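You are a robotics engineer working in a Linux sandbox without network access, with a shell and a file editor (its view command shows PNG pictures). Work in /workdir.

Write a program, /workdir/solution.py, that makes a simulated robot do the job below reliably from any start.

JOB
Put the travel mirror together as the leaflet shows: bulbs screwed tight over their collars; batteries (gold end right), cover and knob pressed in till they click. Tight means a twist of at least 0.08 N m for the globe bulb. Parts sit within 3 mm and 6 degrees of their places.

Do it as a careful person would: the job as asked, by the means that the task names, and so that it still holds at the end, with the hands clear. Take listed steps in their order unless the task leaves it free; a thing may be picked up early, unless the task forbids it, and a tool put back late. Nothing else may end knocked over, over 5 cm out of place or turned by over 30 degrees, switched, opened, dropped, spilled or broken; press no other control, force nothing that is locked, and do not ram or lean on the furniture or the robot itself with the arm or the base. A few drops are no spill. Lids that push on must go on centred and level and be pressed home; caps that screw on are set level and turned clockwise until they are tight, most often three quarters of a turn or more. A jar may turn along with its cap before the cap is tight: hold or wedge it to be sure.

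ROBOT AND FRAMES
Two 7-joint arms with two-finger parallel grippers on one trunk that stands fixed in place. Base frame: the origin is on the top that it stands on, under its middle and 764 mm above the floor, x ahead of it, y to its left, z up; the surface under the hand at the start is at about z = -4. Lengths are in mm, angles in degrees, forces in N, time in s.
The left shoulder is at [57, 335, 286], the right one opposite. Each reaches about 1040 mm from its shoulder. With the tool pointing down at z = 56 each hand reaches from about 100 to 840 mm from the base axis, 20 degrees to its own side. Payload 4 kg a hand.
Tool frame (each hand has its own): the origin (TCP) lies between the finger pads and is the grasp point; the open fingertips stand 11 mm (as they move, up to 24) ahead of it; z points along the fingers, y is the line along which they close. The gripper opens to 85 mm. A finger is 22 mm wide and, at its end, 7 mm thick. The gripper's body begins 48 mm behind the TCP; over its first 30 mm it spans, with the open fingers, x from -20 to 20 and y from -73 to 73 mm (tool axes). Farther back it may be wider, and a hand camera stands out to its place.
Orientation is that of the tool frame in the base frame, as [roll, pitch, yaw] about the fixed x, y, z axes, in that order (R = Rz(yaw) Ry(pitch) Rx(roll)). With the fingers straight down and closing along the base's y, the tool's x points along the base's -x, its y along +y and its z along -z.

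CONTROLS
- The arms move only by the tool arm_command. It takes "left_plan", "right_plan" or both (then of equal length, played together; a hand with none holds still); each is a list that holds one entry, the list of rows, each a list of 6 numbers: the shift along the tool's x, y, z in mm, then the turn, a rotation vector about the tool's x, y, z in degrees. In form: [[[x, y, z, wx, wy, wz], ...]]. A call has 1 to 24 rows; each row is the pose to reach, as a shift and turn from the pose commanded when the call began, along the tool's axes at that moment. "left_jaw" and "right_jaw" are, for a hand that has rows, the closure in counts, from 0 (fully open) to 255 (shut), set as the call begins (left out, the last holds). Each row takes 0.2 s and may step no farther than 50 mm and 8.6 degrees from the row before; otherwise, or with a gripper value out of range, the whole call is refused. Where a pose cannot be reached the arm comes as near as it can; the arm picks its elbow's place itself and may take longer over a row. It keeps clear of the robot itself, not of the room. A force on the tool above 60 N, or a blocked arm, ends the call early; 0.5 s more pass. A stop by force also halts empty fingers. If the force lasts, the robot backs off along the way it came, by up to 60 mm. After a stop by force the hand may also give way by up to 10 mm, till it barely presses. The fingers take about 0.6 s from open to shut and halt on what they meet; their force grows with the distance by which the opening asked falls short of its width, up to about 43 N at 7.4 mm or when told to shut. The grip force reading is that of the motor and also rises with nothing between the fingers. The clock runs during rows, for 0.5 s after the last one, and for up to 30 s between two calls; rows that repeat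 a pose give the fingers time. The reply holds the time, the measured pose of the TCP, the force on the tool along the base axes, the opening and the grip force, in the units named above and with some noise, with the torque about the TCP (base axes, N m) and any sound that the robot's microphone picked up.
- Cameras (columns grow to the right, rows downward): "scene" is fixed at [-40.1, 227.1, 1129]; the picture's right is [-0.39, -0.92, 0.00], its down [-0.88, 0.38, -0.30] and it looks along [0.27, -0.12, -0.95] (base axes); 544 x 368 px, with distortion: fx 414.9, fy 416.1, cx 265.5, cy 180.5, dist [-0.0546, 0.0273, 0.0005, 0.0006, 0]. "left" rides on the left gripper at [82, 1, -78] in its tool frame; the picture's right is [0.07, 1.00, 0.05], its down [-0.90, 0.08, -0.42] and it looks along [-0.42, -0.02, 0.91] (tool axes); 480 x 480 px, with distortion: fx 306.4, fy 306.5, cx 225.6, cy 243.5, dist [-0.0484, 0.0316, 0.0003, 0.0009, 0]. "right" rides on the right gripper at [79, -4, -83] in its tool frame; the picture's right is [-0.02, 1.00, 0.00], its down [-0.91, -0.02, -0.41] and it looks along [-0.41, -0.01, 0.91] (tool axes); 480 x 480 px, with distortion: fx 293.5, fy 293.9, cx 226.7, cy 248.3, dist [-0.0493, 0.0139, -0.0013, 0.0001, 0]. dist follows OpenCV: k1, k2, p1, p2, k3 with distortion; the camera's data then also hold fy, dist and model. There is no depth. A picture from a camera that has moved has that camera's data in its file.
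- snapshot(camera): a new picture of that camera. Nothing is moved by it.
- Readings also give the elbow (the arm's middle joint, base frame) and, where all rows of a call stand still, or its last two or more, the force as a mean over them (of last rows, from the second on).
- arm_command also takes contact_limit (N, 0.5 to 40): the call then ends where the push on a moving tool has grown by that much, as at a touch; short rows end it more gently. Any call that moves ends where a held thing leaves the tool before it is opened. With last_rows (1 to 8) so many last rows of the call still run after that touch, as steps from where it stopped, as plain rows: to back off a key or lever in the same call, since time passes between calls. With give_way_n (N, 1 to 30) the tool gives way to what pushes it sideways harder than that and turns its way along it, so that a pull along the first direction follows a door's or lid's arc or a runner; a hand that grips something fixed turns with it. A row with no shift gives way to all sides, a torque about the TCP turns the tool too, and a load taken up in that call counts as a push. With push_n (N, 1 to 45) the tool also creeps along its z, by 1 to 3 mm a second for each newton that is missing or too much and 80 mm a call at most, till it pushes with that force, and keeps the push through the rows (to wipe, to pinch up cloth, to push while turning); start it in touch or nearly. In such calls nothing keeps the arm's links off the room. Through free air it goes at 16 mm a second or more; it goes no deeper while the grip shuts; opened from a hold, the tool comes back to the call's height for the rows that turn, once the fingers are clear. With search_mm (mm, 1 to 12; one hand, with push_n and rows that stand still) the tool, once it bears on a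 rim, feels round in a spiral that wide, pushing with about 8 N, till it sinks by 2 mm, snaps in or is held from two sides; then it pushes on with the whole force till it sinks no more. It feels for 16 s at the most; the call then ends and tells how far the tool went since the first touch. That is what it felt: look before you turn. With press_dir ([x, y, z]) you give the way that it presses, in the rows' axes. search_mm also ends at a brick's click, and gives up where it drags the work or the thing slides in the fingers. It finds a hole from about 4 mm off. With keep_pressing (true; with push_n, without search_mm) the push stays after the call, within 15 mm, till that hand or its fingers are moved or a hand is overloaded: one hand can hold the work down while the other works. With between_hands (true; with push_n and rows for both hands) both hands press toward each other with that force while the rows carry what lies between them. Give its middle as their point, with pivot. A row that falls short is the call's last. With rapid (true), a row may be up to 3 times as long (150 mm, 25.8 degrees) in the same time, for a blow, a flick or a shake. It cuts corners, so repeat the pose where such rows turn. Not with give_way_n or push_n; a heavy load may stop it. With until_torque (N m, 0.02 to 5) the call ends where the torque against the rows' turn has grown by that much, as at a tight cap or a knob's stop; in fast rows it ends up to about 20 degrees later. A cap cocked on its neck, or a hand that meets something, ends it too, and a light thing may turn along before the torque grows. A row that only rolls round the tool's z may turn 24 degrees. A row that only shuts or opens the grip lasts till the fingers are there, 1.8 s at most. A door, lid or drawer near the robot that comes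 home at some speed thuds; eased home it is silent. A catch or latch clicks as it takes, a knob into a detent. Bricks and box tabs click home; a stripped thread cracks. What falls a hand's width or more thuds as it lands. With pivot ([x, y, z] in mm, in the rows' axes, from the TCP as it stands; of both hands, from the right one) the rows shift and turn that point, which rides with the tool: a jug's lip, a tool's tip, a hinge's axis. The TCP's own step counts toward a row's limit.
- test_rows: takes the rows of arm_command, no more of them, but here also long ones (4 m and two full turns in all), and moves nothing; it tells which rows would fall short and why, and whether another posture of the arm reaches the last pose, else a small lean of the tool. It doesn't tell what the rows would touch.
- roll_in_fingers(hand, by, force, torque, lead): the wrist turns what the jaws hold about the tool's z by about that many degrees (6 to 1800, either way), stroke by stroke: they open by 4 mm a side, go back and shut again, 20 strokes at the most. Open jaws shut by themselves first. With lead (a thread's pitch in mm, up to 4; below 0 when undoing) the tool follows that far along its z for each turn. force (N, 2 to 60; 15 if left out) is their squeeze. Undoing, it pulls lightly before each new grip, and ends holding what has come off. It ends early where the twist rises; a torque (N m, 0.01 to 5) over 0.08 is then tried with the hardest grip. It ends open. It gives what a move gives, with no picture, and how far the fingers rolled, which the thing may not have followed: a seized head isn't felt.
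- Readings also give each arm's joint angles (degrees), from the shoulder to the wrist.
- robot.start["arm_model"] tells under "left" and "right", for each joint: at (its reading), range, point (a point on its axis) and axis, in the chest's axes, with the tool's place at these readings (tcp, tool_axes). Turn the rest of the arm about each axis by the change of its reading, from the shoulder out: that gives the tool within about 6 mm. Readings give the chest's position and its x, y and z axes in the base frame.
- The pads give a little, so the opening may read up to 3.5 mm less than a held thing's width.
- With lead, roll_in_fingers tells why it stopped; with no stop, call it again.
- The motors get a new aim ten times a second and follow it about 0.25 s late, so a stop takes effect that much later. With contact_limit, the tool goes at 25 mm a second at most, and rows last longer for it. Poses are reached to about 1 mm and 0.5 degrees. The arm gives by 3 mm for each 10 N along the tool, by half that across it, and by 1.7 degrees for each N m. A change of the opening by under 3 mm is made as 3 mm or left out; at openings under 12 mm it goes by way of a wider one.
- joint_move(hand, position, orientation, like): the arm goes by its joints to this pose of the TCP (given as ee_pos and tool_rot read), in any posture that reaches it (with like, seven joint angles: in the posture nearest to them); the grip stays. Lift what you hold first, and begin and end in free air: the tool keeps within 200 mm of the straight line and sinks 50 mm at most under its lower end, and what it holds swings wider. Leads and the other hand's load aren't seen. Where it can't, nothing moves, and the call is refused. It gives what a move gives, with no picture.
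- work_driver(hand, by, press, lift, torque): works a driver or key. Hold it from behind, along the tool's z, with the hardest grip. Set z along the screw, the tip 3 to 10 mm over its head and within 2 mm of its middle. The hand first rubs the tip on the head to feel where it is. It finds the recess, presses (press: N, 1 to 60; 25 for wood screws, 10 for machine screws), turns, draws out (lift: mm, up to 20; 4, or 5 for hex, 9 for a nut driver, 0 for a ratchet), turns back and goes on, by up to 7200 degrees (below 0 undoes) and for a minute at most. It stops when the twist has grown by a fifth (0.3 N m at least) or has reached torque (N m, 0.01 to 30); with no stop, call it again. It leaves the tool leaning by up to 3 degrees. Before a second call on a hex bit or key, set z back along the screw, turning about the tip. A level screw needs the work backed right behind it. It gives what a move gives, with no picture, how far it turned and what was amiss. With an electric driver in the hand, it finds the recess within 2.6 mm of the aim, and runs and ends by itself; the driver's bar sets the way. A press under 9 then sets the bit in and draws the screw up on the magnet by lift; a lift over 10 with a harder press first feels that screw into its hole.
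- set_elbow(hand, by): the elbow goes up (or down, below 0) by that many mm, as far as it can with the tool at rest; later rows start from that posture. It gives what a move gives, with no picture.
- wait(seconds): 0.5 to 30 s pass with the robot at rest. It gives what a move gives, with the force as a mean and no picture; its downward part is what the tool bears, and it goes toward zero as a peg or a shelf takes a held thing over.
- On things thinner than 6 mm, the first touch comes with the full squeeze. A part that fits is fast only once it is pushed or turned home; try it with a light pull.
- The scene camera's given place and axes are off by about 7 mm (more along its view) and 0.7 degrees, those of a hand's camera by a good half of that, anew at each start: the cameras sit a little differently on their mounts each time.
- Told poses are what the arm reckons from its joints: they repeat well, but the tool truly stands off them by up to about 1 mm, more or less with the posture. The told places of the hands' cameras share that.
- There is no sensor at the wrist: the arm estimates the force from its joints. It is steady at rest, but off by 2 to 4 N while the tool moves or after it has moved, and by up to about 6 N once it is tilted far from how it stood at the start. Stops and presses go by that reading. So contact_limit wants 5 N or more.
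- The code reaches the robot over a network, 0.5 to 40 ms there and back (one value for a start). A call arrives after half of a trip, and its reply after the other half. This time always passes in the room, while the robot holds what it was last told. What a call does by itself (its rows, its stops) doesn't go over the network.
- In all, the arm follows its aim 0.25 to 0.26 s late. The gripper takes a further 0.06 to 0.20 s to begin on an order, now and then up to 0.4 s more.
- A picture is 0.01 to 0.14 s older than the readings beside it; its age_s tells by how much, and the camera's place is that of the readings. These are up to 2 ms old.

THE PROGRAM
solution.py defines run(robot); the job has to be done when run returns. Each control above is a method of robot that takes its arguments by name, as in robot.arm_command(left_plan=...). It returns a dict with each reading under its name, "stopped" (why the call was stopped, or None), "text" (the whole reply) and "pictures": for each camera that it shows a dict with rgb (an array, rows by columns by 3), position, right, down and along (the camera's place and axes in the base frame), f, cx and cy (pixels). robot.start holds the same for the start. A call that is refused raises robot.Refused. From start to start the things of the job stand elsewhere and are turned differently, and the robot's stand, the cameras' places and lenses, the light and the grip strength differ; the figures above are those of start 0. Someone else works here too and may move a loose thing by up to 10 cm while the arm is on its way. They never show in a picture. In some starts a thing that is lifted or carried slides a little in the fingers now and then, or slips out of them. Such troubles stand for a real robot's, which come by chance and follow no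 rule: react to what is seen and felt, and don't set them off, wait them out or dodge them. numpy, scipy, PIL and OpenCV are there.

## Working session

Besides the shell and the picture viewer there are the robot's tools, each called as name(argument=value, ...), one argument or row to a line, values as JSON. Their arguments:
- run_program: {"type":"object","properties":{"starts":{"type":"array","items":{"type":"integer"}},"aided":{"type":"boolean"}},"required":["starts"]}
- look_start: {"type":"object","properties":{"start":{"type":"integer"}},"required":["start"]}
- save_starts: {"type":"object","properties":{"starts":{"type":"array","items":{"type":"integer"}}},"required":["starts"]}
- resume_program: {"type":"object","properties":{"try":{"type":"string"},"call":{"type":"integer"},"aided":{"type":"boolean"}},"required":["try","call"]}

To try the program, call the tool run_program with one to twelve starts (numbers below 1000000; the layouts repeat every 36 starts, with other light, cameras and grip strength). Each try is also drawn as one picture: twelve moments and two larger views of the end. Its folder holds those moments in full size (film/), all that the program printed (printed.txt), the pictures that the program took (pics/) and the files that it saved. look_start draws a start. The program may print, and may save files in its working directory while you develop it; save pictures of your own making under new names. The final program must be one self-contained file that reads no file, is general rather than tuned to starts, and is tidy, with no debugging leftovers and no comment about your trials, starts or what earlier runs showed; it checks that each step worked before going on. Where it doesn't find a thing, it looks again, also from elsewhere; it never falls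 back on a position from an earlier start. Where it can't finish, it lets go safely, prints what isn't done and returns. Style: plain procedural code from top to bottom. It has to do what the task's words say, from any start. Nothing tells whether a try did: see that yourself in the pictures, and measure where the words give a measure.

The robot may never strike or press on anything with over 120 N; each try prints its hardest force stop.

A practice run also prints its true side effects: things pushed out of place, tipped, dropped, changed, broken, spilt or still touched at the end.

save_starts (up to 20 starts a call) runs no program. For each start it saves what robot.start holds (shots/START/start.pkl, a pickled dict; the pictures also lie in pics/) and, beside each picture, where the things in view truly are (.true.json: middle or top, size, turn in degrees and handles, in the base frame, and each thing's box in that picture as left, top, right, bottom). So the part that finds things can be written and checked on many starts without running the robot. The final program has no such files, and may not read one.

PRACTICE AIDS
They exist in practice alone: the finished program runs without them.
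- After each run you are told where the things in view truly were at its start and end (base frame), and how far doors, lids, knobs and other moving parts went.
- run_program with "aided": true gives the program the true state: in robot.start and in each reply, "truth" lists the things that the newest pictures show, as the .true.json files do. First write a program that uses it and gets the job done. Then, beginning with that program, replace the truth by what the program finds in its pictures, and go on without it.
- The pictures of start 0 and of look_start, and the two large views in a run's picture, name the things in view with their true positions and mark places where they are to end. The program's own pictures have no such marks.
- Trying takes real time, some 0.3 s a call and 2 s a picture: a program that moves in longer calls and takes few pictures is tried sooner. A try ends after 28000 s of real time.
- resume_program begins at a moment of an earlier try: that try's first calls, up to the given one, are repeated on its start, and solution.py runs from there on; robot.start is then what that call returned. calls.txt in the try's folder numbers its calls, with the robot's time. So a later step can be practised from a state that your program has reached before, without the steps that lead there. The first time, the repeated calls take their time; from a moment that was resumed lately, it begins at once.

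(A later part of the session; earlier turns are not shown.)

```bash
cd /workdir; wc -l dev/src/*; cat dev/src/80_handle.py
```

```text
   165 dev/src/10_head.py
    51 dev/src/15_kinds.py
   143 dev/src/20_world.py
   190 dev/src/30_arm.py
   177 dev/src/40_vision.py
   284 dev/src/50_mirror.py
   349 dev/src/60_parts.py
   197 dev/src/70_plan.py
   232 dev/src/80_handle.py
   224 dev/src/90_job.py
    86 dev/src/95_dev.py
  2098 total
# ---------------------------------------------------------------- taking and setting down

def inspect(part, seats):
    """Looks closely at a loose part and measures it, in doubt from more sides. Returns the pictures."""
    way = direct_plan(part, seats)
    hand, roll = (way.hand, wrist_roll(way.hand, way.tool)) if way else (None, None)
    pictures = [look_at(spot(part.pose), 260 if part.kind == "cover" else 220, hand, roll, S.poor_views[-2:])]
    scan(pictures[0])
    if any(other is part for other in S.parts):
        if part.kind == "bulb":
            follow_tray(pictures[0])
            plain = norm(spot(tray_holes() - part.pose), axis=1).min() < 7
        else:
            plain = not on_an_edge(part) and inside(FRAME, S.mirror, spot(part.pose)[None]) < 0
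        if plain and part.pose[2, 2] > 0.95 and not part.failures and measure(part, pictures) > 0.8:
            return pictures
        for _ in range(1 + on_its_side(part)):
            earlier = [picture.told for picture in pictures]
            pictures.append(look_at(spot(part.pose), 220, S.working, roll, earlier))
        if measure(part, pictures) > 0.4:
            return pictures
    S.poor_views.append(pictures[0].told)
    scan(look_at(spot(part.pose), 330, not_from=S.poor_views[-1:]))
    raise RuntimeError(f"the {part.kind} is not where it was seen")


def take(part, way, pictures):
    """Grips the part as planned, after a last look from just above it, and lifts it."""
    hand, before = way.hand, part.pose
    travel(hand, raised(way.tool, 45), way.width + 22, then=way.tool)
    pictures = [other for other in pictures if other.camera == hand or len(pictures) > 1] + [photograph(hand)]
    spreads = [2, 2, 1 if part.kind == "bulb" else 0.02, 0.01, 0.01, 3 * (part.kind in LONG) + 0.01]
    shape = BALL if part.kind == "bulb" else None
    pose, shares = adjust(part.kind, before, pictures, spreads, (7, 5, 3, 2), shape)
    log("  last look", spot(pose - before), turn_vector(pose @ inv(before))[2], shares, off_truth(part.kind, pose))  #dev
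    if shares[-1] < (0.3 if part.failures else 0.45):
        scan(look_at(spot(before), 280))
        part.grips.append(way.tool)
        raise RuntimeError(f"the {part.kind} is no longer where it was")
    part.pose, tool = pose, pose @ inv(before) @ way.tool
    part.grips.append(tool)
    if move(hand, raised(tool, 32), tool, opening=way.width + 10, contact_limit=9):
        raise RuntimeError(f"the fingers met something on their way to the {part.kind}")
    move(hand, opening=0, rest=1)
    if not -4 < reading(hand, "opening") - way.width < 2.5:
        raise RuntimeError(f"the fingers did not close on the {part.kind}'s sides")
    S.held, S.in_hand = part, shift(spot(inv(measured(hand)) @ tool) * (X + Z)) @ inv(tool) @ pose
    if move(hand, raised(tool, 20), contact_limit=12):
        raise RuntimeError(f"the {part.kind} is held fast")
    part.grips = []


def check_grip(picture):
    """Measures how the held part sits in the fingers, as it may have slid."""
    part, believed = S.held, S.in_hand
    to_camera = inv(S.mount[picture.camera] @ S.eye[picture.camera])
    shape, pitches = (BALL, [0]) if part.kind == "bulb" else (KINDS[part.kind].shape, [0, -10, 10])
    spreads = [1.5, 0.3, 0.6, 0.01, 0.01 if part.kind == "bulb" else 1.5, 0.01]
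    fits = []
    for x, z, pitch in [(x, z, pitch) for x in (0, -4, 4) for z in (0, -3, 3) for pitch in pitches]:
        start = shift([x, 0, z]) @ turned(believed, turn(Y, pitch))

        def in_hand(values):
            return shift(values[:3]) @ turned(start, turn(values[3:6]))

        view = picture, shape, lambda values: to_camera @ scaled(in_hand(values))
        values, shares = fit([view], spreads, (6, 4, 3, 2))
        nearer = abs(norm(spot(to_camera @ in_hand(values))) - norm(spot(to_camera @ believed)))  # hardly seen
        fits.append((shares[0] + 0.05 * (not fits) + 0.05 * (not pitch) - 0.025 * nearer, in_hand(values)))
        if fits[0][0] > 0.9:
            break
    share, found = max(fits, key=lambda result: result[0])
    log("  in hand", spot(believed), "moved", spot(found - believed), turn_vector(found @ inv(believed)), float(share), len(fits))  #dev
    if share > 0.6:
        has_turned = norm(turn_vector(found @ inv(believed))) > 3
        S.in_hand = found if has_turned else shift(spot(found - believed)) @ believed
    part.pose = picture.tool @ S.in_hand


def lower(hand, place, limit=9):
    """Lowers the held part into a place until it bears. Returns how high above it that was."""
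    tool = place @ inv(S.in_hand)
    if posture(hand, tool).spare < -10:
        raise RuntimeError(f"the {S.held.kind} sits askew in the fingers")
    free_move(hand, raised(tool, 26), step=25, rest=1)
    move(hand, raised(tool, -1.5), contact_limit=limit)
    return height_over(hand, place)


def height_over(hand, place):
    log("  over place", spot(measured(hand) @ S.in_hand - place))  #dev
    return (measured(hand) @ S.in_hand - place)[2, 3]


def feel_in(hand, place):
    """Feels round for the opening with the held part. Returns how high above its place it then is."""
    move(hand, rest=1, push_n=9, search_mm=4, press_dir=(-S.aim[hand][2, :3]).tolist())
    ease(hand)
    return height_over(hand, place)


def ease(hand):
    """Takes the push off what the hand bears on."""
    move(hand, raised(S.aim[hand], measured(hand)[2, 3] - S.aim[hand][2, 3]), step=8)


def let_go(hand):
    if S.held:
        S.held.pose, S.held = measured(hand) @ S.in_hand, None
    move(hand, opening=reading(hand, "opening") + 9, rest=1)
    S.aim[hand] = measured(hand)
    move(hand, raised(S.aim[hand], 50), step=17)


def set_down(hand, place, in_hole):
    """Carries the held part to a place on the ground or in the tray, and leaves it there."""
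    tool = place @ inv(S.in_hand)
    travel(hand, raised(tool, 55), then=tool)
    picture, local = photograph(hand), inv(S.tray) @ place
    check_grip(picture)
    if in_hole:
        follow_tray(picture)
        place = S.tray @ local
    if lower(hand, place, 7) > 5 and in_hole and feel_in(hand, place) > 5:
        raise RuntimeError("the bulb does not go into the tray's hole")
    let_go(hand)


# ---------------------------------------------------------------- fitting the parts

def push_in(hand, place):
    """Pushes a held battery, cover or knob into its seat, as hard as the grip allows."""
    kind, height = S.held.kind, lower(hand, place)
    if height > {"battery": 8, "knob": 5, "cover": 2.8}[kind] and "snap" not in S.sounds:
        height = feel_in(hand, place)
    if "snap" not in S.sounds:
        if height > 8:
            raise RuntimeError(f"the {kind} does not go into its seat")
        move(hand, raised(S.aim[hand], -height - 8), step=2.5, contact_limit=18)
        height_over(hand, place)  #dev
    ease(hand)


def press_home(part):
    """Presses on a part with the shut fingertips, harder and harder, until it clicks."""
    top = spot(raised(part.pose, S.scale * part.seat[2]))
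    tips_down = DOWN @ shift(-Z * fingertip(0))
    leans = turn(Y, [0, 8, 16]) @ shift(np.outer([0, -10, -10], X))  # the tips' lower edge on the middle
    tools = combined(shift(top), turn(Z, np.arange(0, 360, 15)), leans, tips_down)
    hand, above = best_tool(raised(tools, 18), 0, None, lambda hand, tools: (
        acos(-tools[:, 2, 2]) * (1 + part.failures) + norm(turn_vector(inv(S.aim[hand]) @ tools), axis=1) / 30))
    travel(hand, above, 0)
    move(hand, raised(above, -24), contact_limit=8)
    touch = measured(hand)  #dev
    for force in (22, 34, 44, 52):
        if "snap" not in S.sounds:
            deeper = (force - max(reading(hand, "force")[2], 0)) / 3.3
            move(hand, raised(S.aim[hand], -deeper), step=3, rest=1)
    log("  pressed", float(touch[2, 3] - above[2, 3] + 18), float(measured(hand)[2, 3] - above[2, 3] + 18), S.sounds)  #dev
    move(hand, raised(above, 25), step=15)


def start_thread(hand, place):
    """Sets the held bulb in its socket and gives it a first half turn, so that the thread takes."""
    if lower(hand, place, 7) > 12.5 * S.scale and feel_in(hand, place) > 12.5 * S.scale:
        raise RuntimeError("the bulb does not go into its socket")
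    tool = S.aim[hand]
    axis = shift(spot(tool @ S.in_hand))
    tools = axis @ turn(Z, -np.arange(8, 190, 8)) @ inv(axis) @ tool
    reachable = posture(hand, tools).spare > min(0, posture(hand, tool).spare)
    move(hand, *tools[:max(np.argmin(np.r_[reachable, False]), 1)], push_n=5, until_torque=0.3)
    height_over(hand, place)  #dev
    ease(hand)


def tighten(part):
    """Screws a started bulb in from above, stroke by stroke, until it withstands the twist four times."""
    width, lead = S.scale * KINDS["bulb"].width, S.scale * THREAD_LEAD
    from_above = turn(Z, np.arange(0, 360, 15)) @ DOWN @ shift(Z * (10 - fingertip(width)))
    hand, tool = best_tool(part.pose @ from_above, width + 8, part, lambda hand, tools: (
        abs(OUTWARD[hand] * wrist_roll(hand, tools) + 105) / 20))
    grip = inv(part.pose) @ tool
    travel(hand, raised(tool, 48), width + 16, then=tool)
    check_seat(part)
    tool = part.pose @ grip
    if pose_gap(S.aim[hand], raised(tool, 48)) > 15:
        travel(hand, raised(tool, 48), width + 16, then=tool)
    if move(hand, raised(tool, 32), tool, opening=width + 8, contact_limit=9):
        raise RuntimeError("the fingers met something on their way to the bulb")
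    withstood = 0
    for _ in range(14):
        move(hand, opening=width - 4, rest=1)
        if reading(hand, "grip_force") < 5:
            raise RuntimeError("the fingers did not close on the bulb")
        sweep = np.clip(165 - OUTWARD[hand] * reading(hand, "joint angles")[6], 60, 280)
        angles = np.linspace(0, sweep, 13)
        stroke = raised(tool @ turn(Z, angles), -lead * angles / 360)
        stopped = move(hand, *raised(stroke[1:], -0.7), angle=23.9, until_torque=TIGHT)
        done = pose_gap(stroke, measured(hand)).argmin()
        sunk = lead * angles[done] / 360
        tool, part.proud = raised(tool, -min(sunk, part.proud + 1)), max(part.proud - sunk, -1)
        withstood *= angles[done] < 50
        while "torque" in (stopped or ""):
            withstood += 1
            if withstood == 4:
                part.proud = 0
                let_go(hand)
                return
            stopped = move(hand, S.aim[hand] @ turn(Z, 18), angle=3.1, until_torque=TIGHT)
        move(hand, stroke[done], opening=width + 7)
        move(hand, *tool @ turn(Z, angles[done::-1]), angle=23.9)
    raise RuntimeError("the bulb does not get tight")


def check_seat(part):
    """Makes sure that the part is seen in its seat, if need be from elsewhere. Returns how high it stands."""
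    shape, views = BALL if part.kind == "bulb" else None, []
    set_mirror(S.mirror)
    while len(views) < 4:
        picture = look_at(spot(part.pose), 220, S.working, not_from=views) if views else photograph(S.working)
        views.append(picture.told)
        if not follow_mirror(picture, part.seat) and len(views) == 2:
            find_mirror_again()
        pose, shares = adjust(part.kind, part.pose, [picture], [1] * 6, (9, 6, 3, 2), shape)
        offset = spot(inv(part.pose) @ pose)
        log("  in seat", part.kind, offset, shares, off_truth(part.kind, part.pose))  #dev
        if shares[0] > 0.5 and norm(offset[:2]) < 4:
            return offset[2]
    part.seat, part.done = None, False
    raise RuntimeError(f"the {part.kind} is not in its seat")
```

```bash
cd /workdir; cat dev/src/60_parts.py
```

```text
# ---------------------------------------------------------------- finding the parts

def along_edges(picture, pixels, normals):
    """Near 1 where the picture has an edge with that normal, near 0 or below elsewhere."""
    x, y = normals[..., 0], normals[..., 1]
    return dot(sample(picture.grain, pixels), np.stack([x * x - y * y, 2 * x * y], -1))


def ring_score(picture, middles, first, second):
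    """How well circles with these middles and radius vectors lie on edges."""
    at = project(picture, middles).astype(np.float32)
    a, b = (project(picture, middles + radius).astype(np.float32) - at for radius in (first, second))
    return np.mean([-along_edges(picture, at + a * x + b * y, unit(b * x - a * y))
                    for x, y, _ in circle(1, 0, count=20).astype(np.float32)], axis=0)


def peaks(score, least, most):
    """The grid places of the highest local maxima."""
    score = score.astype(np.float32)
    places = np.argwhere((score > least) & (score == cv2.dilate(score, np.ones((9, 9), np.uint8))))
    return sorted(map(tuple, places), key=lambda place: -score[place])[:most]


def resting(picture, point, height):
    """Where the line of sight through the point passes that high over the ground."""
    eye = spot(viewpoint(picture))
    levels = S.kit[2, 3] + S.scale * np.array([0, TRAY_LEVEL, MAT_LEVEL, TABLE_LEVEL])
    points = eye + np.outer((levels + height * S.scale - eye[2]) / (point[2] - eye[2]), point - eye)
    return points[np.argmax(ground_level(points) > levels - 3)]


def ground_view(picture, height):
    """The plan view of what the picture shows about that high over the mat."""
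    eye = viewpoint(picture)
    level = S.kit[2, 3] + S.scale * (MAT_LEVEL + height)
    span = (level - eye[2, 3]) / min(eye[2, 2], -0.5)
    middle = (spot(eye) + span * eye[:3, 2]) * (X + Y) + level * Z
    return plan_view(picture, middle, min(span, 340), 2)


def tipped(points, degrees):
    """Turns by so many degrees down the mat's edge, for things at these points beside it."""
    local = apply(inv(scaled(S.kit)), points)[..., :2]
    outward = (local - np.clip(local, np.add(MAT[::2], 3), np.add(MAT[1::2], -3))) @ S.kit[:3, :2].T
    return turn(np.cross(Z, unit(outward)) * degrees)


def bulb_guesses(picture):
    points, _, seen = ground_view(picture, 24)
    radius, score = KINDS["bulb"].width / 2 * S.scale, np.zeros(seen.shape)
    sight = unit(points[seen] - spot(viewpoint(picture)))
    first = unit(np.cross(sight, Y))
    score[seen] = ring_score(picture, points[seen], radius * first, radius * np.cross(sight, first))
    return [shift(resting(picture, points[place], 20)) for place in peaks(score, 0.42, 10)]


def ring_guesses(picture, kind):
    """Poses for collars or knobs that stand level, or hang over the mat's edge."""
    def best_places(where, first, second):
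        score = np.zeros(seen.shape)
        score[where] = np.mean([ring_score(picture, points[where], r * first, r * second) for r in radii], axis=0)
        return [points[place] for place in peaks(score, 0.42, 20)]

    points, _, seen = ground_view(picture, 13 if kind == "collar" else 15)
    radii = S.scale * np.array([KINDS[kind].width / 2] + [11.1] * (kind == "collar"))
    tops = [shift(resting(picture, point, 16)) for point in best_places(seen, X, Y)]
    at_edge = seen & (abs(inside(MAT, S.kit, points) + 12) < 12)
    if at_edge.any():
        lies = tipped(points[at_edge], 24)
        tops += [shift(point) @ tipped(point, 24)[0] for point in best_places(at_edge, lies[:, :3, 0], lies[:, :3, 1])]
    return [top @ shift(-8 * S.scale * Z) for top in tops]


def battery_guesses(picture):
    points, _, seen = ground_view(picture, 7)
    blueness = np.log((picture.rgb[..., 2] + 15) / (picture.rgb[..., 0] + 15))
    plan = sample(cv2.GaussianBlur(blueness, (0, 0), 2), project(picture, points))
    trials = combined(turn(Z, np.arange(0, 360, 10)), shift(np.outer(np.arange(-6, 25, 2), X)))
    blue, gold = (S.scale * box(a, b, -3, 3, 1, 2) for a, b in ((-21, 3), (11, 21)))
    guesses = []
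    for place in peaks((plan - np.median(plan[seen])) * seen, 0.35, 14):
        poses = shift(resting(picture, points[place], 7)) @ trials
        at_blue, at_gold = (sample(blueness, project(picture, apply(poses, end))) for end in (blue, gold))
        contrast = (at_blue.mean(1) - at_gold.mean(1)) * (at_blue.mean(1) > -0.1)
        if contrast.max() > 0.7:
            poses = combined(poses[np.argsort(-contrast)[:12]], shift(np.outer([-1.5, 0, 1.5], Y)))
            votes = [edge_votes(picture, KINDS["battery"].shape, pose)[1].sum() for pose in poses]
            guesses.append(poses[np.argmax(votes)])
    return guesses


def cover_guesses(picture):
    points, colours, seen = ground_view(picture, 16)
    light, guesses = np.log(colours.min(2) + 20), []
    middle = np.array(seen.shape) / 2
    for yaw in np.arange(0, 180, 2.0):
        rotation = cv2.getRotationMatrix2D(middle, yaw, 1)
        rows, known = (cv2.blur(cv2.warpAffine(image, rotation, seen.shape), (3, 1))
                       for image in (light, seen.astype(np.float32)))
        ridge = cv2.erode(rows, np.ones((9, 1))) - np.maximum(np.roll(rows, 10, 0), np.roll(rows, -10, 0))
        votes = np.clip(ridge / 0.08 - 1, -1, 1) * (cv2.erode(known, np.ones((21, 1))) > 0.99)
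        score = cv2.blur(votes, (int(119 * S.scale), 3), borderType=cv2.BORDER_CONSTANT)
        place = cv2.invertAffineTransform(rotation) @ [*cv2.minMaxLoc(score)[3], 1]
        top = resting(picture, points[0, 0] + 2 * np.r_[place, 0], 19.4)
        guesses.append((score.max(), shift(top - 9.7 * S.scale * Z) @ turn(Z, yaw)))
    return [pose for score, pose in sorted(guesses, key=lambda guess: -guess[0])[:3] if score > 0.4]


def adjust(kind, pose, pictures, spreads, reaches=(4, 3, 2, 2), shape=None):
    """Fits a part's pose to the pictures; the spreads are along and about the base axes."""
    def moved(values):
        return shift(values[:3]) @ turned(pose, turn(values[3:6]))

    def view(picture):
        to_camera = inv(viewpoint(picture))
        return picture, shape or KINDS[kind].shape, lambda values: to_camera @ scaled(moved(values))

    values, shares = fit([view(picture) for picture in pictures], spreads, reaches)
    return moved(values), shares


def edge_votes(picture, shape, pose):
    """The points of a shape's outline, and for each from 0 to 1 how surely an edge runs there."""
    placing = inv(viewpoint(picture)) @ scaled(pose)
    points, normals, shades = outline(picture, shape, placing)
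    pixels = through_lens(picture, apply(placing, points))
    _, strength = nearest_edges(picture, pixels, normals, shades, 2)
    return points, np.maximum(along_edges(picture, pixels, normals), 0) * strength / (strength + 4)


def bulb_direction(globe, pictures):
    """The pose of a bulb whose globe is known: its base points where the pictures show one."""
    def evidence(pose, picture):
        points, votes = edge_votes(picture, KINDS["bulb"].shape, pose)
        sight = unit(spot(globe - viewpoint(picture)))
        metal = points[:, 2] < -22.1
        counted = points[:, 2] > -32.5
        if pose[:3, 2] @ sight > 0.8:  # seen against the globe, the metal base has to look dark
            disc = apply(scaled(globe @ swing(-Z, sight)), circle(14, 0))
            base = apply(scaled(pose), lathe([(4, -25), (4, -31)]))
            white, dark = (np.median(sample(picture.rgb, project(picture, area))) for area in (disc, base))
            counted = metal | (norm(points, axis=1) < 20.01)
            votes = np.where(metal & (dark > 0.7 * white), -0.5, votes)
        return (votes - np.where(metal, 0.15, 0.25))[counted].sum()

    def score(pose):
        return sum(evidence(pose, picture) for picture in pictures)

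    def at_rest(heading):
        """The poses with the base that way: sunk to the ground, and level if it has room for that."""
        poses = globe @ turn(Z, heading) @ turn(Y, np.arange(120, 65, -2))
        gaps = over_ground("bulb", poses)
        sunk = np.argmax(np.r_[gaps[1:] < min(gaps[0], 0) - 2, True])
        return poses[[sunk, min(sunk, 15)]]

    lying = max((pose for heading in range(0, 360, 10) for pose in at_rest(heading)), key=score)
    heading = atan2(lying[1, 2], lying[0, 2])
    lying = max((pose for change in range(-6, 7, 2) for pose in at_rest(heading + change)), key=score)
    in_hole = norm(spot(tray_holes() - globe)[:, :2], axis=1).min() < 4.5
    if (in_hole or over_ground("bulb", globe) > -4) and score(lying) < 1.15 * score(globe):
        return globe
    wedged = max(combined(globe, turn(Z, np.arange(0, 360, 20)), turn(Y, [67, 90, 112, 140, 165])), key=score)
    wedged = max(combined(wedged, turn(X, np.arange(-10, 11, 5)), turn(Y, np.arange(-12, 13, 6))), key=score)
    log("  direction", float(acos(lying[2, 2])), float(acos(wedged[2, 2])), float(score(wedged) / score(lying)))  #dev
    return wedged if score(wedged) > 1.07 * score(lying) else lying


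def tray_holes():
    """The poses of bulbs that stand in the tray."""
    return S.tray @ shift(S.scale * np.array([(*hole, TRAY_LEVEL + 21.6) for hole in TRAY_HOLES]))


def confirm(kind, pose, picture):
    """Fits a guess to one picture. Returns the pose and the share of its outline that is there."""
    reaches = np.array([4, 3, 2, 2]) * np.sqrt(picture.focal[0] / norm(spot(pose - viewpoint(picture))))
    shape = KINDS[kind].shape[:1] if kind == "bulb" else None
    spreads = {"bulb": [3, 3, 2, 0.01, 0.01, 0.01], "cover": [6, 6, 6, 2, 2, 6]}.get(kind, [3, 3, 2, 8, 8, 6])
    pose, shares = adjust(kind, pose, [picture], spreads, reaches, shape)
    return pose, shares[0]


def in_view(picture, kind, pose):
    points = apply(scaled(pose), KINDS[kind].shape[0][0])
    eye = spot(viewpoint(picture))
    return (is_clear(picture, project(picture, points)).mean() > (0.6 if kind == "cover" else 0.85)
            and unit(eye - spot(pose))[2] > 0.55 and not hidden(spot(pose), eye))


def loose(kind=None):
    return [part for part in S.parts if part.seat is None and kind in (None, part.kind)]


def free_seats(kind):
    return [seat for seat in KINDS[kind].seats if all(part.seat != seat for part in S.parts)]


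def forget(part):
    S.parts = [other for other in S.parts if other is not part]


def forget_surplus(wanted):
    """Forgets the most doubtful loose parts where more were seen than the mirror takes."""
    for kind in KINDS:
        ranked = sorted(loose(kind), key=lambda part: (part is not wanted, -part.share))
        for part in ranked[len(free_seats(kind)):]:
            forget(part)


def new_part(kind, pose, share, picture):
    return SimpleNamespace(kind=kind, pose=pose, share=share, span=norm(spot(pose - viewpoint(picture))),
                           seat=None, proud=0, done=False, failures=0, grips=[])


def on_its_side(part):
    return part.kind in ("collar", "knob") and part.pose[2, 2] < 0.7


def is_credible(kind, pose, share):
    """Whether a fitted outline is that of a part, and not an edge or a fitting of the mirror."""
    if share <= KINDS[kind].least_share or pose[2, 3] < ground_level(spot(pose)) and kind == "cover":
        return False
    return kind in LONG or distance(spot(pose), fittings()) > 9 or kind != "knob" and share > 0.88


def sightings(picture):
    """The loose parts that one picture shows."""
    found = []
    for kind in filter(free_seats, KINDS):
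        finder = {"battery": battery_guesses, "cover": cover_guesses, "bulb": bulb_guesses}.get(kind)
        for guess in finder(picture) if finder else ring_guesses(picture, kind):
            pose, share = confirm(kind, guess, picture)
            if is_credible(kind, pose, share) and in_view(picture, kind, pose):
                found.append(new_part(kind, pose, share, picture))
    taken = [thing for part in S.parts if part.seat for thing in part_obstacles(part)]
    kept = []
    for part in sorted(found, key=lambda part: 0.25 * (part.kind == "knob") - part.share):
        if distance(spot(part.pose), taken) > 3:
            kept.append(part)
            taken += part_obstacles(part)
    return kept


def scan(picture):
    """Brings the list of loose parts up to date with a picture."""
    def worth(part):
        return part.share - part.span / 500

    missed = loose()
    for seen in sightings(picture):
        within = 60 if seen.kind == "cover" else 18
        same = [part for part in missed if norm(spot(part.pose - seen.pose)) < within]
        known = next((part for part in same if part.kind == seen.kind), None)
        missed = [part for part in missed if part is not known]
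        moved = known and norm(spot(known.pose - seen.pose)) > 6 and seen.span < 330
        if same and worth(seen) < max(map(worth, same)) and not moved:
            continue
        if seen.kind == "bulb":
            seen.pose = bulb_direction(shift(spot(seen.pose)), [picture])
        if known:
            known.pose, known.share, known.span = seen.pose, seen.share, seen.span
        else:
            S.parts.append(seen)
    for part in missed:
        near = norm(spot(part.pose - viewpoint(picture))) < 290
        if near and in_view(picture, part.kind, part.pose) and not on_its_side(part):
            if confirm(part.kind, part.pose, picture)[1] < KINDS[part.kind].least_share - 0.1:
                forget(part)
    log("parts", *(f"{p.kind[:3]}{spot(p.pose)[:2].round().astype(int).tolist()}".replace(" ", "") for p in loose()))  #dev


def on_an_edge(part):
    """Whether the part lies at a step in the ground."""
    return np.ptp(ground_level(surface(part.kind, shift(circle(5, 0, count=4)) @ part.pose))) > 1


def settled(kind, poses, picture):
    """The poses, moved along the picture's line of sight until they rest on the ground."""
    for _ in range(2):
        sight = spot(poses - viewpoint(picture))
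        poses = shift(-sight * (over_ground(kind, poses) / sight[:, 2])[:, None]) @ poses
    return poses


def measure(part, pictures):
    """Refines a loose part's pose from close pictures. Returns the share of its outline that they show.

    From a single picture, the part is taken to rest level on the ground.
    """
    kind, pose = part.kind, part.pose
    sight = spot(pose - viewpoint(pictures[0]))
    spin = 5 * (kind in LONG) + 0.01

    def best_fit(starts, spreads, shape=None):
        return max((adjust(kind, start, pictures, spreads, (7, 5, 3, 2), shape) for start in starts),
                   key=lambda result: result[1].mean())

    if kind == "bulb":
        starts = shift(spot(pose) + np.outer([0, 8, -8, 16], sight / sight[2]))
        pose, shares = best_fit(starts[:1] if len(pictures) == 1 else starts, [3, 3, 3, 0.01, 0.01, 0.01], BALL)
        pose = bulb_direction(pose, pictures)
    else:
        level = shift(spot(pose)) @ turn(Z, atan2(pose[1, 0], pose[0, 0]))
        heights = np.unique(ground_level(surface(kind, level))) + S.scale * KINDS[kind].seats[0][2] - pose[2, 3]
        beside = shift(np.outer([0, -3.5, 3.5] if kind == "battery" else [0], Y))
        starts = combined(shift(np.outer(heights, sight / sight[2])) @ level, beside)
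        pose, shares = best_fit(starts, [2, 2, 0.02, 0.01, 0.01, spin])
        if len(pictures) > 1:
            tilts = {"battery": turn(Y, [0, -12, 12, -24, 24]), "cover": turn(Y, [0, -4, 4, -8, 8])}.get(
                kind, turn(circle(22, 0, count=8)))
            tilted = settled(kind, level @ tilts, pictures[0]) if shares.mean() < 0.9 else []
            free, free_shares = best_fit([part.pose, *tilted], [3, 3, 3, 6, 6, 6])
            log("  free fit", float(over_ground(kind, free)), float(acos(free[2, 2])), free_shares, "flat", shares)  #dev
            if free_shares.mean() > shares.mean() + (0.08 if on_an_edge(part) or free[2, 2] < 0.9 else 0.2):
                pose, shares = free, free_shares
        if kind == "battery":
            pose = shift(spot(pose)) @ turn(Z, atan2(pose[1, 0], pose[0, 0])) @ turn(Y, acos(pose[2, 0]) - 90)
    lowest = ground_level(surface(kind, pose)).min() + S.scale * min(KINDS[kind].seats[0][2], 20)
    log("  measured", kind, spot(pose), float(acos(pose[2, 2])), shares, off_truth(kind, pose))  #dev
    if shares[-1] > 0.4:
        part.pose = raised(pose, max(lowest - pose[2, 3], 0))
    return shares[-1]


def changed_spots():
    """Where the scene camera shows a small thing that it didn't show at first, the plainest first."""
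    def detail(rgb):
        return cv2.GaussianBlur(abs(rgb - cv2.medianBlur(rgb.astype(np.uint8), 21)).mean(2), (0, 0), 3)

    now = without(photograph("scene"), S.parts)
    now.clear &= S.overview.clear
    change = cv2.GaussianBlur(abs(now.rgb - S.overview.rgb).mean(2), (0, 0), 3)
    points, _, seen = plan_view(now, spot(on_kit(0, 0, MAT_LEVEL + 12)), 750, 4)
    score = sample(change * (detail(now.rgb) > detail(S.overview.rgb)), project(now, points)) * seen
    log("changed", *(f"{points[place][:2].round()} {score[place]:.1f}" for place in peaks(score, 5, 12)))  #dev
    return [resting(now, points[place], 15) for place in peaks(score, 9, 6)]


def side_pose(kind, point, pictures):
    """The best pose for a collar or knob on its side near the point, and its share of the outline."""
    ticks = np.arange(-12, 13, 6)
    spots = np.array([point + (x, y, 0) for x in ticks for y in ticks])
    spots[:, 2] = ground_level(spots) + S.scale * KINDS[kind].width / 2
    fits = [adjust(kind, start, pictures, [3, 3, 0.5, 0.01, 0.01, 8], (6, 3, 2))
            for start in combined(shift(spots), turn(Z, np.arange(0, 360, 24)), turn(Y, 90))]
    pose, shares = max(fits, key=lambda result: result[1].mean())
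    log("  on its side", spot(pose), pose[:3, 2], shares, off_truth(kind, pose))  #dev
    return pose, shares.mean()
```

```bash
cd /workdir; cat dev/src/90_job.py; cat dev/sub.py; cat dev/build.py
```

```text
# ---------------------------------------------------------------- the job

def begin(robot):
    vars(S).update(
        robot=robot, reply=robot.start, sounds="", working=None, held=None, in_hand=None, parts=[],
        kit=None, tray=None, mirror=None, scale=0.96, unknown=None, chance=np.random.default_rng(0),
        eye={camera: np.eye(4) for camera in (*HANDS, "scene")}, aim={}, mount={}, shoulder={},
        overview=None, poor_views=[], refused={hand: [] for hand in HANDS})
    for hand in HANDS:
        axis = robot.start["arm_model"][hand]["point"][0]
        S.shoulder[hand] = np.array([axis[0], axis[1], 0]) + robot.start["chest position"]
        S.aim[hand] = measured(hand)
        S.mount[hand] = inv(S.aim[hand]) @ camera_pose(robot.start["pictures"][hand])


def advance(part, seats):
    """Takes a loose part and fits it in one of the seats, or sets it down where it can be taken better."""
    pictures = inspect(part, seats)
    if part.failures > 1:
        forget_surplus(part)
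    way = best_plan(part, seats)
    log("plan", part.kind, "seat" if way.seat else "tray" if way.in_hole else "spot", way.hand, "cost", float(way.cost), "lean", float(acos(-way.tool[2, 2])), "w", float(way.width), spot(way.place))  #dev
    hand, local = way.hand, inv(S.mirror) @ way.place
    take(part, way, pictures)
    if way.seat is None:
        set_down(hand, way.place, way.in_hole)
        return
    tool = way.place @ inv(S.in_hand)
    travel(hand, raised(tool, 55), then=tool)
    picture = photograph(hand)
    check_grip(picture)
    if not follow_mirror(picture, way.seat):
        find_mirror_again()
        travel(hand, raised(S.mirror @ local @ inv(S.in_hand), 55))
    place, S.sounds = S.mirror @ local, ""
    if part.kind == "bulb":
        start_thread(hand, place)
    elif part.kind != "collar":
        push_in(hand, place)
    elif lower(hand, place) > 4 and feel_in(hand, place) > 10:
        raise RuntimeError("the collar does not go over its socket")
    part.seat, part.proud = way.seat, height_over(hand, place) if part.kind == "bulb" else 0
    let_go(hand)
    finish(part)


def finish(part):
    """Presses or screws home a part that is in its seat, and checks that it sits right."""
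    set_mirror(S.mirror)
    if part.kind == "bulb":
        tighten(part)
    elif part.kind != "collar" and "snap" not in S.sounds:
        press_home(part)
        if "snap" not in S.sounds:
            part.seat = None
            raise RuntimeError(f"the {part.kind} did not click")
    if check_seat(part) > 2.2 and part.kind == "bulb":
        tighten(part)
    part.done = True


def recover(use_tray):
    """After a failed step: lifts the hand clear and sets down what it still holds."""
    hand, part = S.working, S.held
    if hand is None or part is None and reading(hand, "opening") > FULL_OPENING - 3:
        return
    if part is None or move(hand, raised(S.aim[hand], 25), contact_limit=8) not in (None, OUT_OF_REACH):
        let_go(hand)
        return
    part.pose = measured(hand) @ S.in_hand
    in_hole = use_tray and part.kind == "bulb" and part.pose[2, 2] > 0.95
    attitude = shift(-spot(part.pose)) @ part.pose
    places = hole_places(part) if in_hole else combined(
        np.concatenate(open_spots(part)), raised(attitude, -surface(part.kind, attitude)[:, 2].min()))
    _, above = best_tool(raised(places @ inv(S.in_hand), 6), reading(hand, "opening") + 9, part,
                         lambda hand, tools: pose_gap(tools, S.aim[hand]) / 150, [hand])
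    set_down(hand, raised(above @ S.in_hand, -6), in_hole)


def put_down_here():
    """Lowers the held part until it bears and lets go."""
    move(S.working, raised(S.aim[S.working], -S.aim[S.working][2, 3]), contact_limit=7)
    let_go(S.working)


def examine(point, kind):
    """Looks closely at a spot where something new lies; a collar or knob may be on its side there."""
    pictures = [look_at(point, 220)]
    scan(pictures[0])
    known = distance(point, [thing for part in S.parts for thing in part_obstacles(part)]) < 12
    if kind in ("collar", "knob") and not loose(kind) and not known:
        for _ in range(2):
            pictures.append(look_at(point, 220, S.working, not_from=[picture.told for picture in pictures]))
            scan(pictures[-1])
        pose, share = side_pose(kind, point, pictures)
        if share > 0.54 and not loose(kind):
            S.parts.append(new_part(kind, pose, share, pictures[0]))


def search(kind):
    """Looks where the table has changed, then all over it, until it finds a loose part of that kind."""
    if S.working:
        attempt(park, S.working)
    for point in changed_spots():
        attempt(examine, point, kind)
        if loose(kind):
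            return
    inner = [(x, y) for x in (-390, -130, 130, 390) for y in (-200, -20, 150)]
    outer = [(-380, 380), (-590, 250), (-590, 0), (-590, -250), (-380, -380), (-130, -380)]
    for x, y in inner[::1 if kind in ("cover", "bulb") else -1] + outer + [(-x, y) for x, y in outer[::-1]]:
        place = spot(on_kit(x, y, MAT_LEVEL))
        attempt(lambda: scan(look_at(place, S.chance.uniform(270, 340), roll=S.chance.uniform(-90, 90))))
        if loose(kind):
            return


def attempt(step, *arguments):
    """Runs one step. Returns whether it worked."""
    try:
        step(*arguments)
    except Exception as trouble:
        print("Trouble:", trouble)
        crashed(trouble)  #dev
        return False
    return True


def next_part(kind, seats):
    """The loose part to take next, and the free seats in the order in which to try them."""
    def gap(part, seat):
        return norm(spot(part.pose - on_mirror(*seat))[:2])

    def urgency(part):
        hemmed_in = kind == "bulb" and min(gap(part, seat) for seat in seats) < 90  # once its neighbours stand
        return part.share + 0.9 * (part.pose[2, 2] > 0.9) + 1.8 * hemmed_in - part.failures

    parts = sorted(loose(kind), key=urgency, reverse=True)
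    chosen = next((part for part in parts if part.failures < 3 and grips(part, False)), parts[0])
    others = [part for part in loose() if part is not chosen]
    seats = sorted(seats, key=lambda seat: -min([120] + [gap(part, seat) for part in others]))
    first = max(chosen.failures - 1, 0) % len(seats)
    return chosen, seats[first:] + seats[:first]


def missing(kind):
    return len(KINDS[kind].seats) - sum(part.kind == kind and part.done for part in S.parts)


def fill(kind):
    """Fits parts of one kind until their seats are taken."""
    searches = 0
    for _ in range(5 * len(KINDS[kind].seats) + 12):
        unfinished = [part for part in S.parts if part.seat and not part.done and part.failures < 8]
        free = free_seats(kind)
        dump(DEV.calls)  #dev
        if unfinished:
            part = unfinished[0]
            worked = attempt(finish, part)
        elif free and loose(kind):
            part, free = next_part(kind, free)
            log("=====", kind, spot(part.pose), "->", np.array(free[0]))  #dev
            worked = attempt(advance, part, free)
        elif free and searches < 2:
            log("===== search", kind)  #dev
            search(kind)
            searches += not loose(kind)
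            continue
        else:
            return
        if not worked:
            part.failures += 1
            if not any(attempt(recover, use_tray) for use_tray in (True, False, False, False)):
                put_down_here()
            if part.failures > 5 and part.seat is None:
                forget(part)


def follow_leaflet():
    """Takes the steps in their order, each only once the one before is complete."""
    for kind in KINDS:
        fill(kind)
        if missing(kind):
            raise RuntimeError(f"a {kind} could not be fitted")


def review():
    """Looks over the whole mirror and makes sure that the parts on top are still in their seats."""
    look_at(spot(S.mirror), 340)
    for part in S.parts:
        if part.done and part.kind in ON_TOP:
            attempt(check_seat, part)


def assemble():
    map_space([])
    for hand in sorted(HANDS, key=lambda hand: -OUTWARD[hand] * S.aim[hand][1, 3]):
        park(hand)
    S.overview = photograph("scene")
    if not any(attempt(find_mirror, x, y) for x in (380, 600) for y in (-40, 280, -350)):
        raise RuntimeError("the mirror was not found")
    map_space([])
    measure_mirror()
    survey()
    follow_leaflet()
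    attempt(review)
    follow_leaflet()


def withdraw():
    if S.held:
        put_down_here()
    if S.working:
        park(S.working)


def run(robot):
    robot = recorder(robot)  #dev
    begin(robot)
    attempt(assemble)
    attempt(withdraw)
    for kind in filter(missing, KINDS):
        print(f"Not done: {missing(kind)} x {kind}.")


def sub(f,a,b):
    s=open('/workdir/dev/src/'+f).read(); assert s.count(a)==1,(f,a,s.count(a)); open('/workdir/dev/src/'+f,'w').write(s.replace(a,b))
def redef(name,text):
    import glob,re
    for f in sorted(glob.glob('/workdir/dev/src/*.py')):
        s=open(f).read();m=re.search(r'^def '+name+r'\(.*?(?=^\S|\Z)',s,re.S|re.M)
        if m: open(f,'w').write(s[:m.start()]+(text.strip('\n')+'\n\n\n' if text else '')+s[m.end():]);return
    raise KeyError(name)
import glob,sys,re
final='final' in sys.argv
extra=[a for a in sys.argv[1:] if a.endswith('.py')]
src=''.join(open(f).read() for f in sorted(glob.glob('/workdir/dev/src/*.py')) if not(final and 'dev.py' in f))
if final: src=''.join(l for l in src.splitlines(True) if not l.rstrip().endswith('#dev')).rstrip()+'\n'
else: open('/workdir/dev/sol.py','w').write(src)
if 'lib' not in sys.argv: open('/workdir/solution.py','w').write(src+''.join(open(f).read() for f in extra))
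compile(src,'s','exec'); print(len(src.splitlines()),'lines')
```

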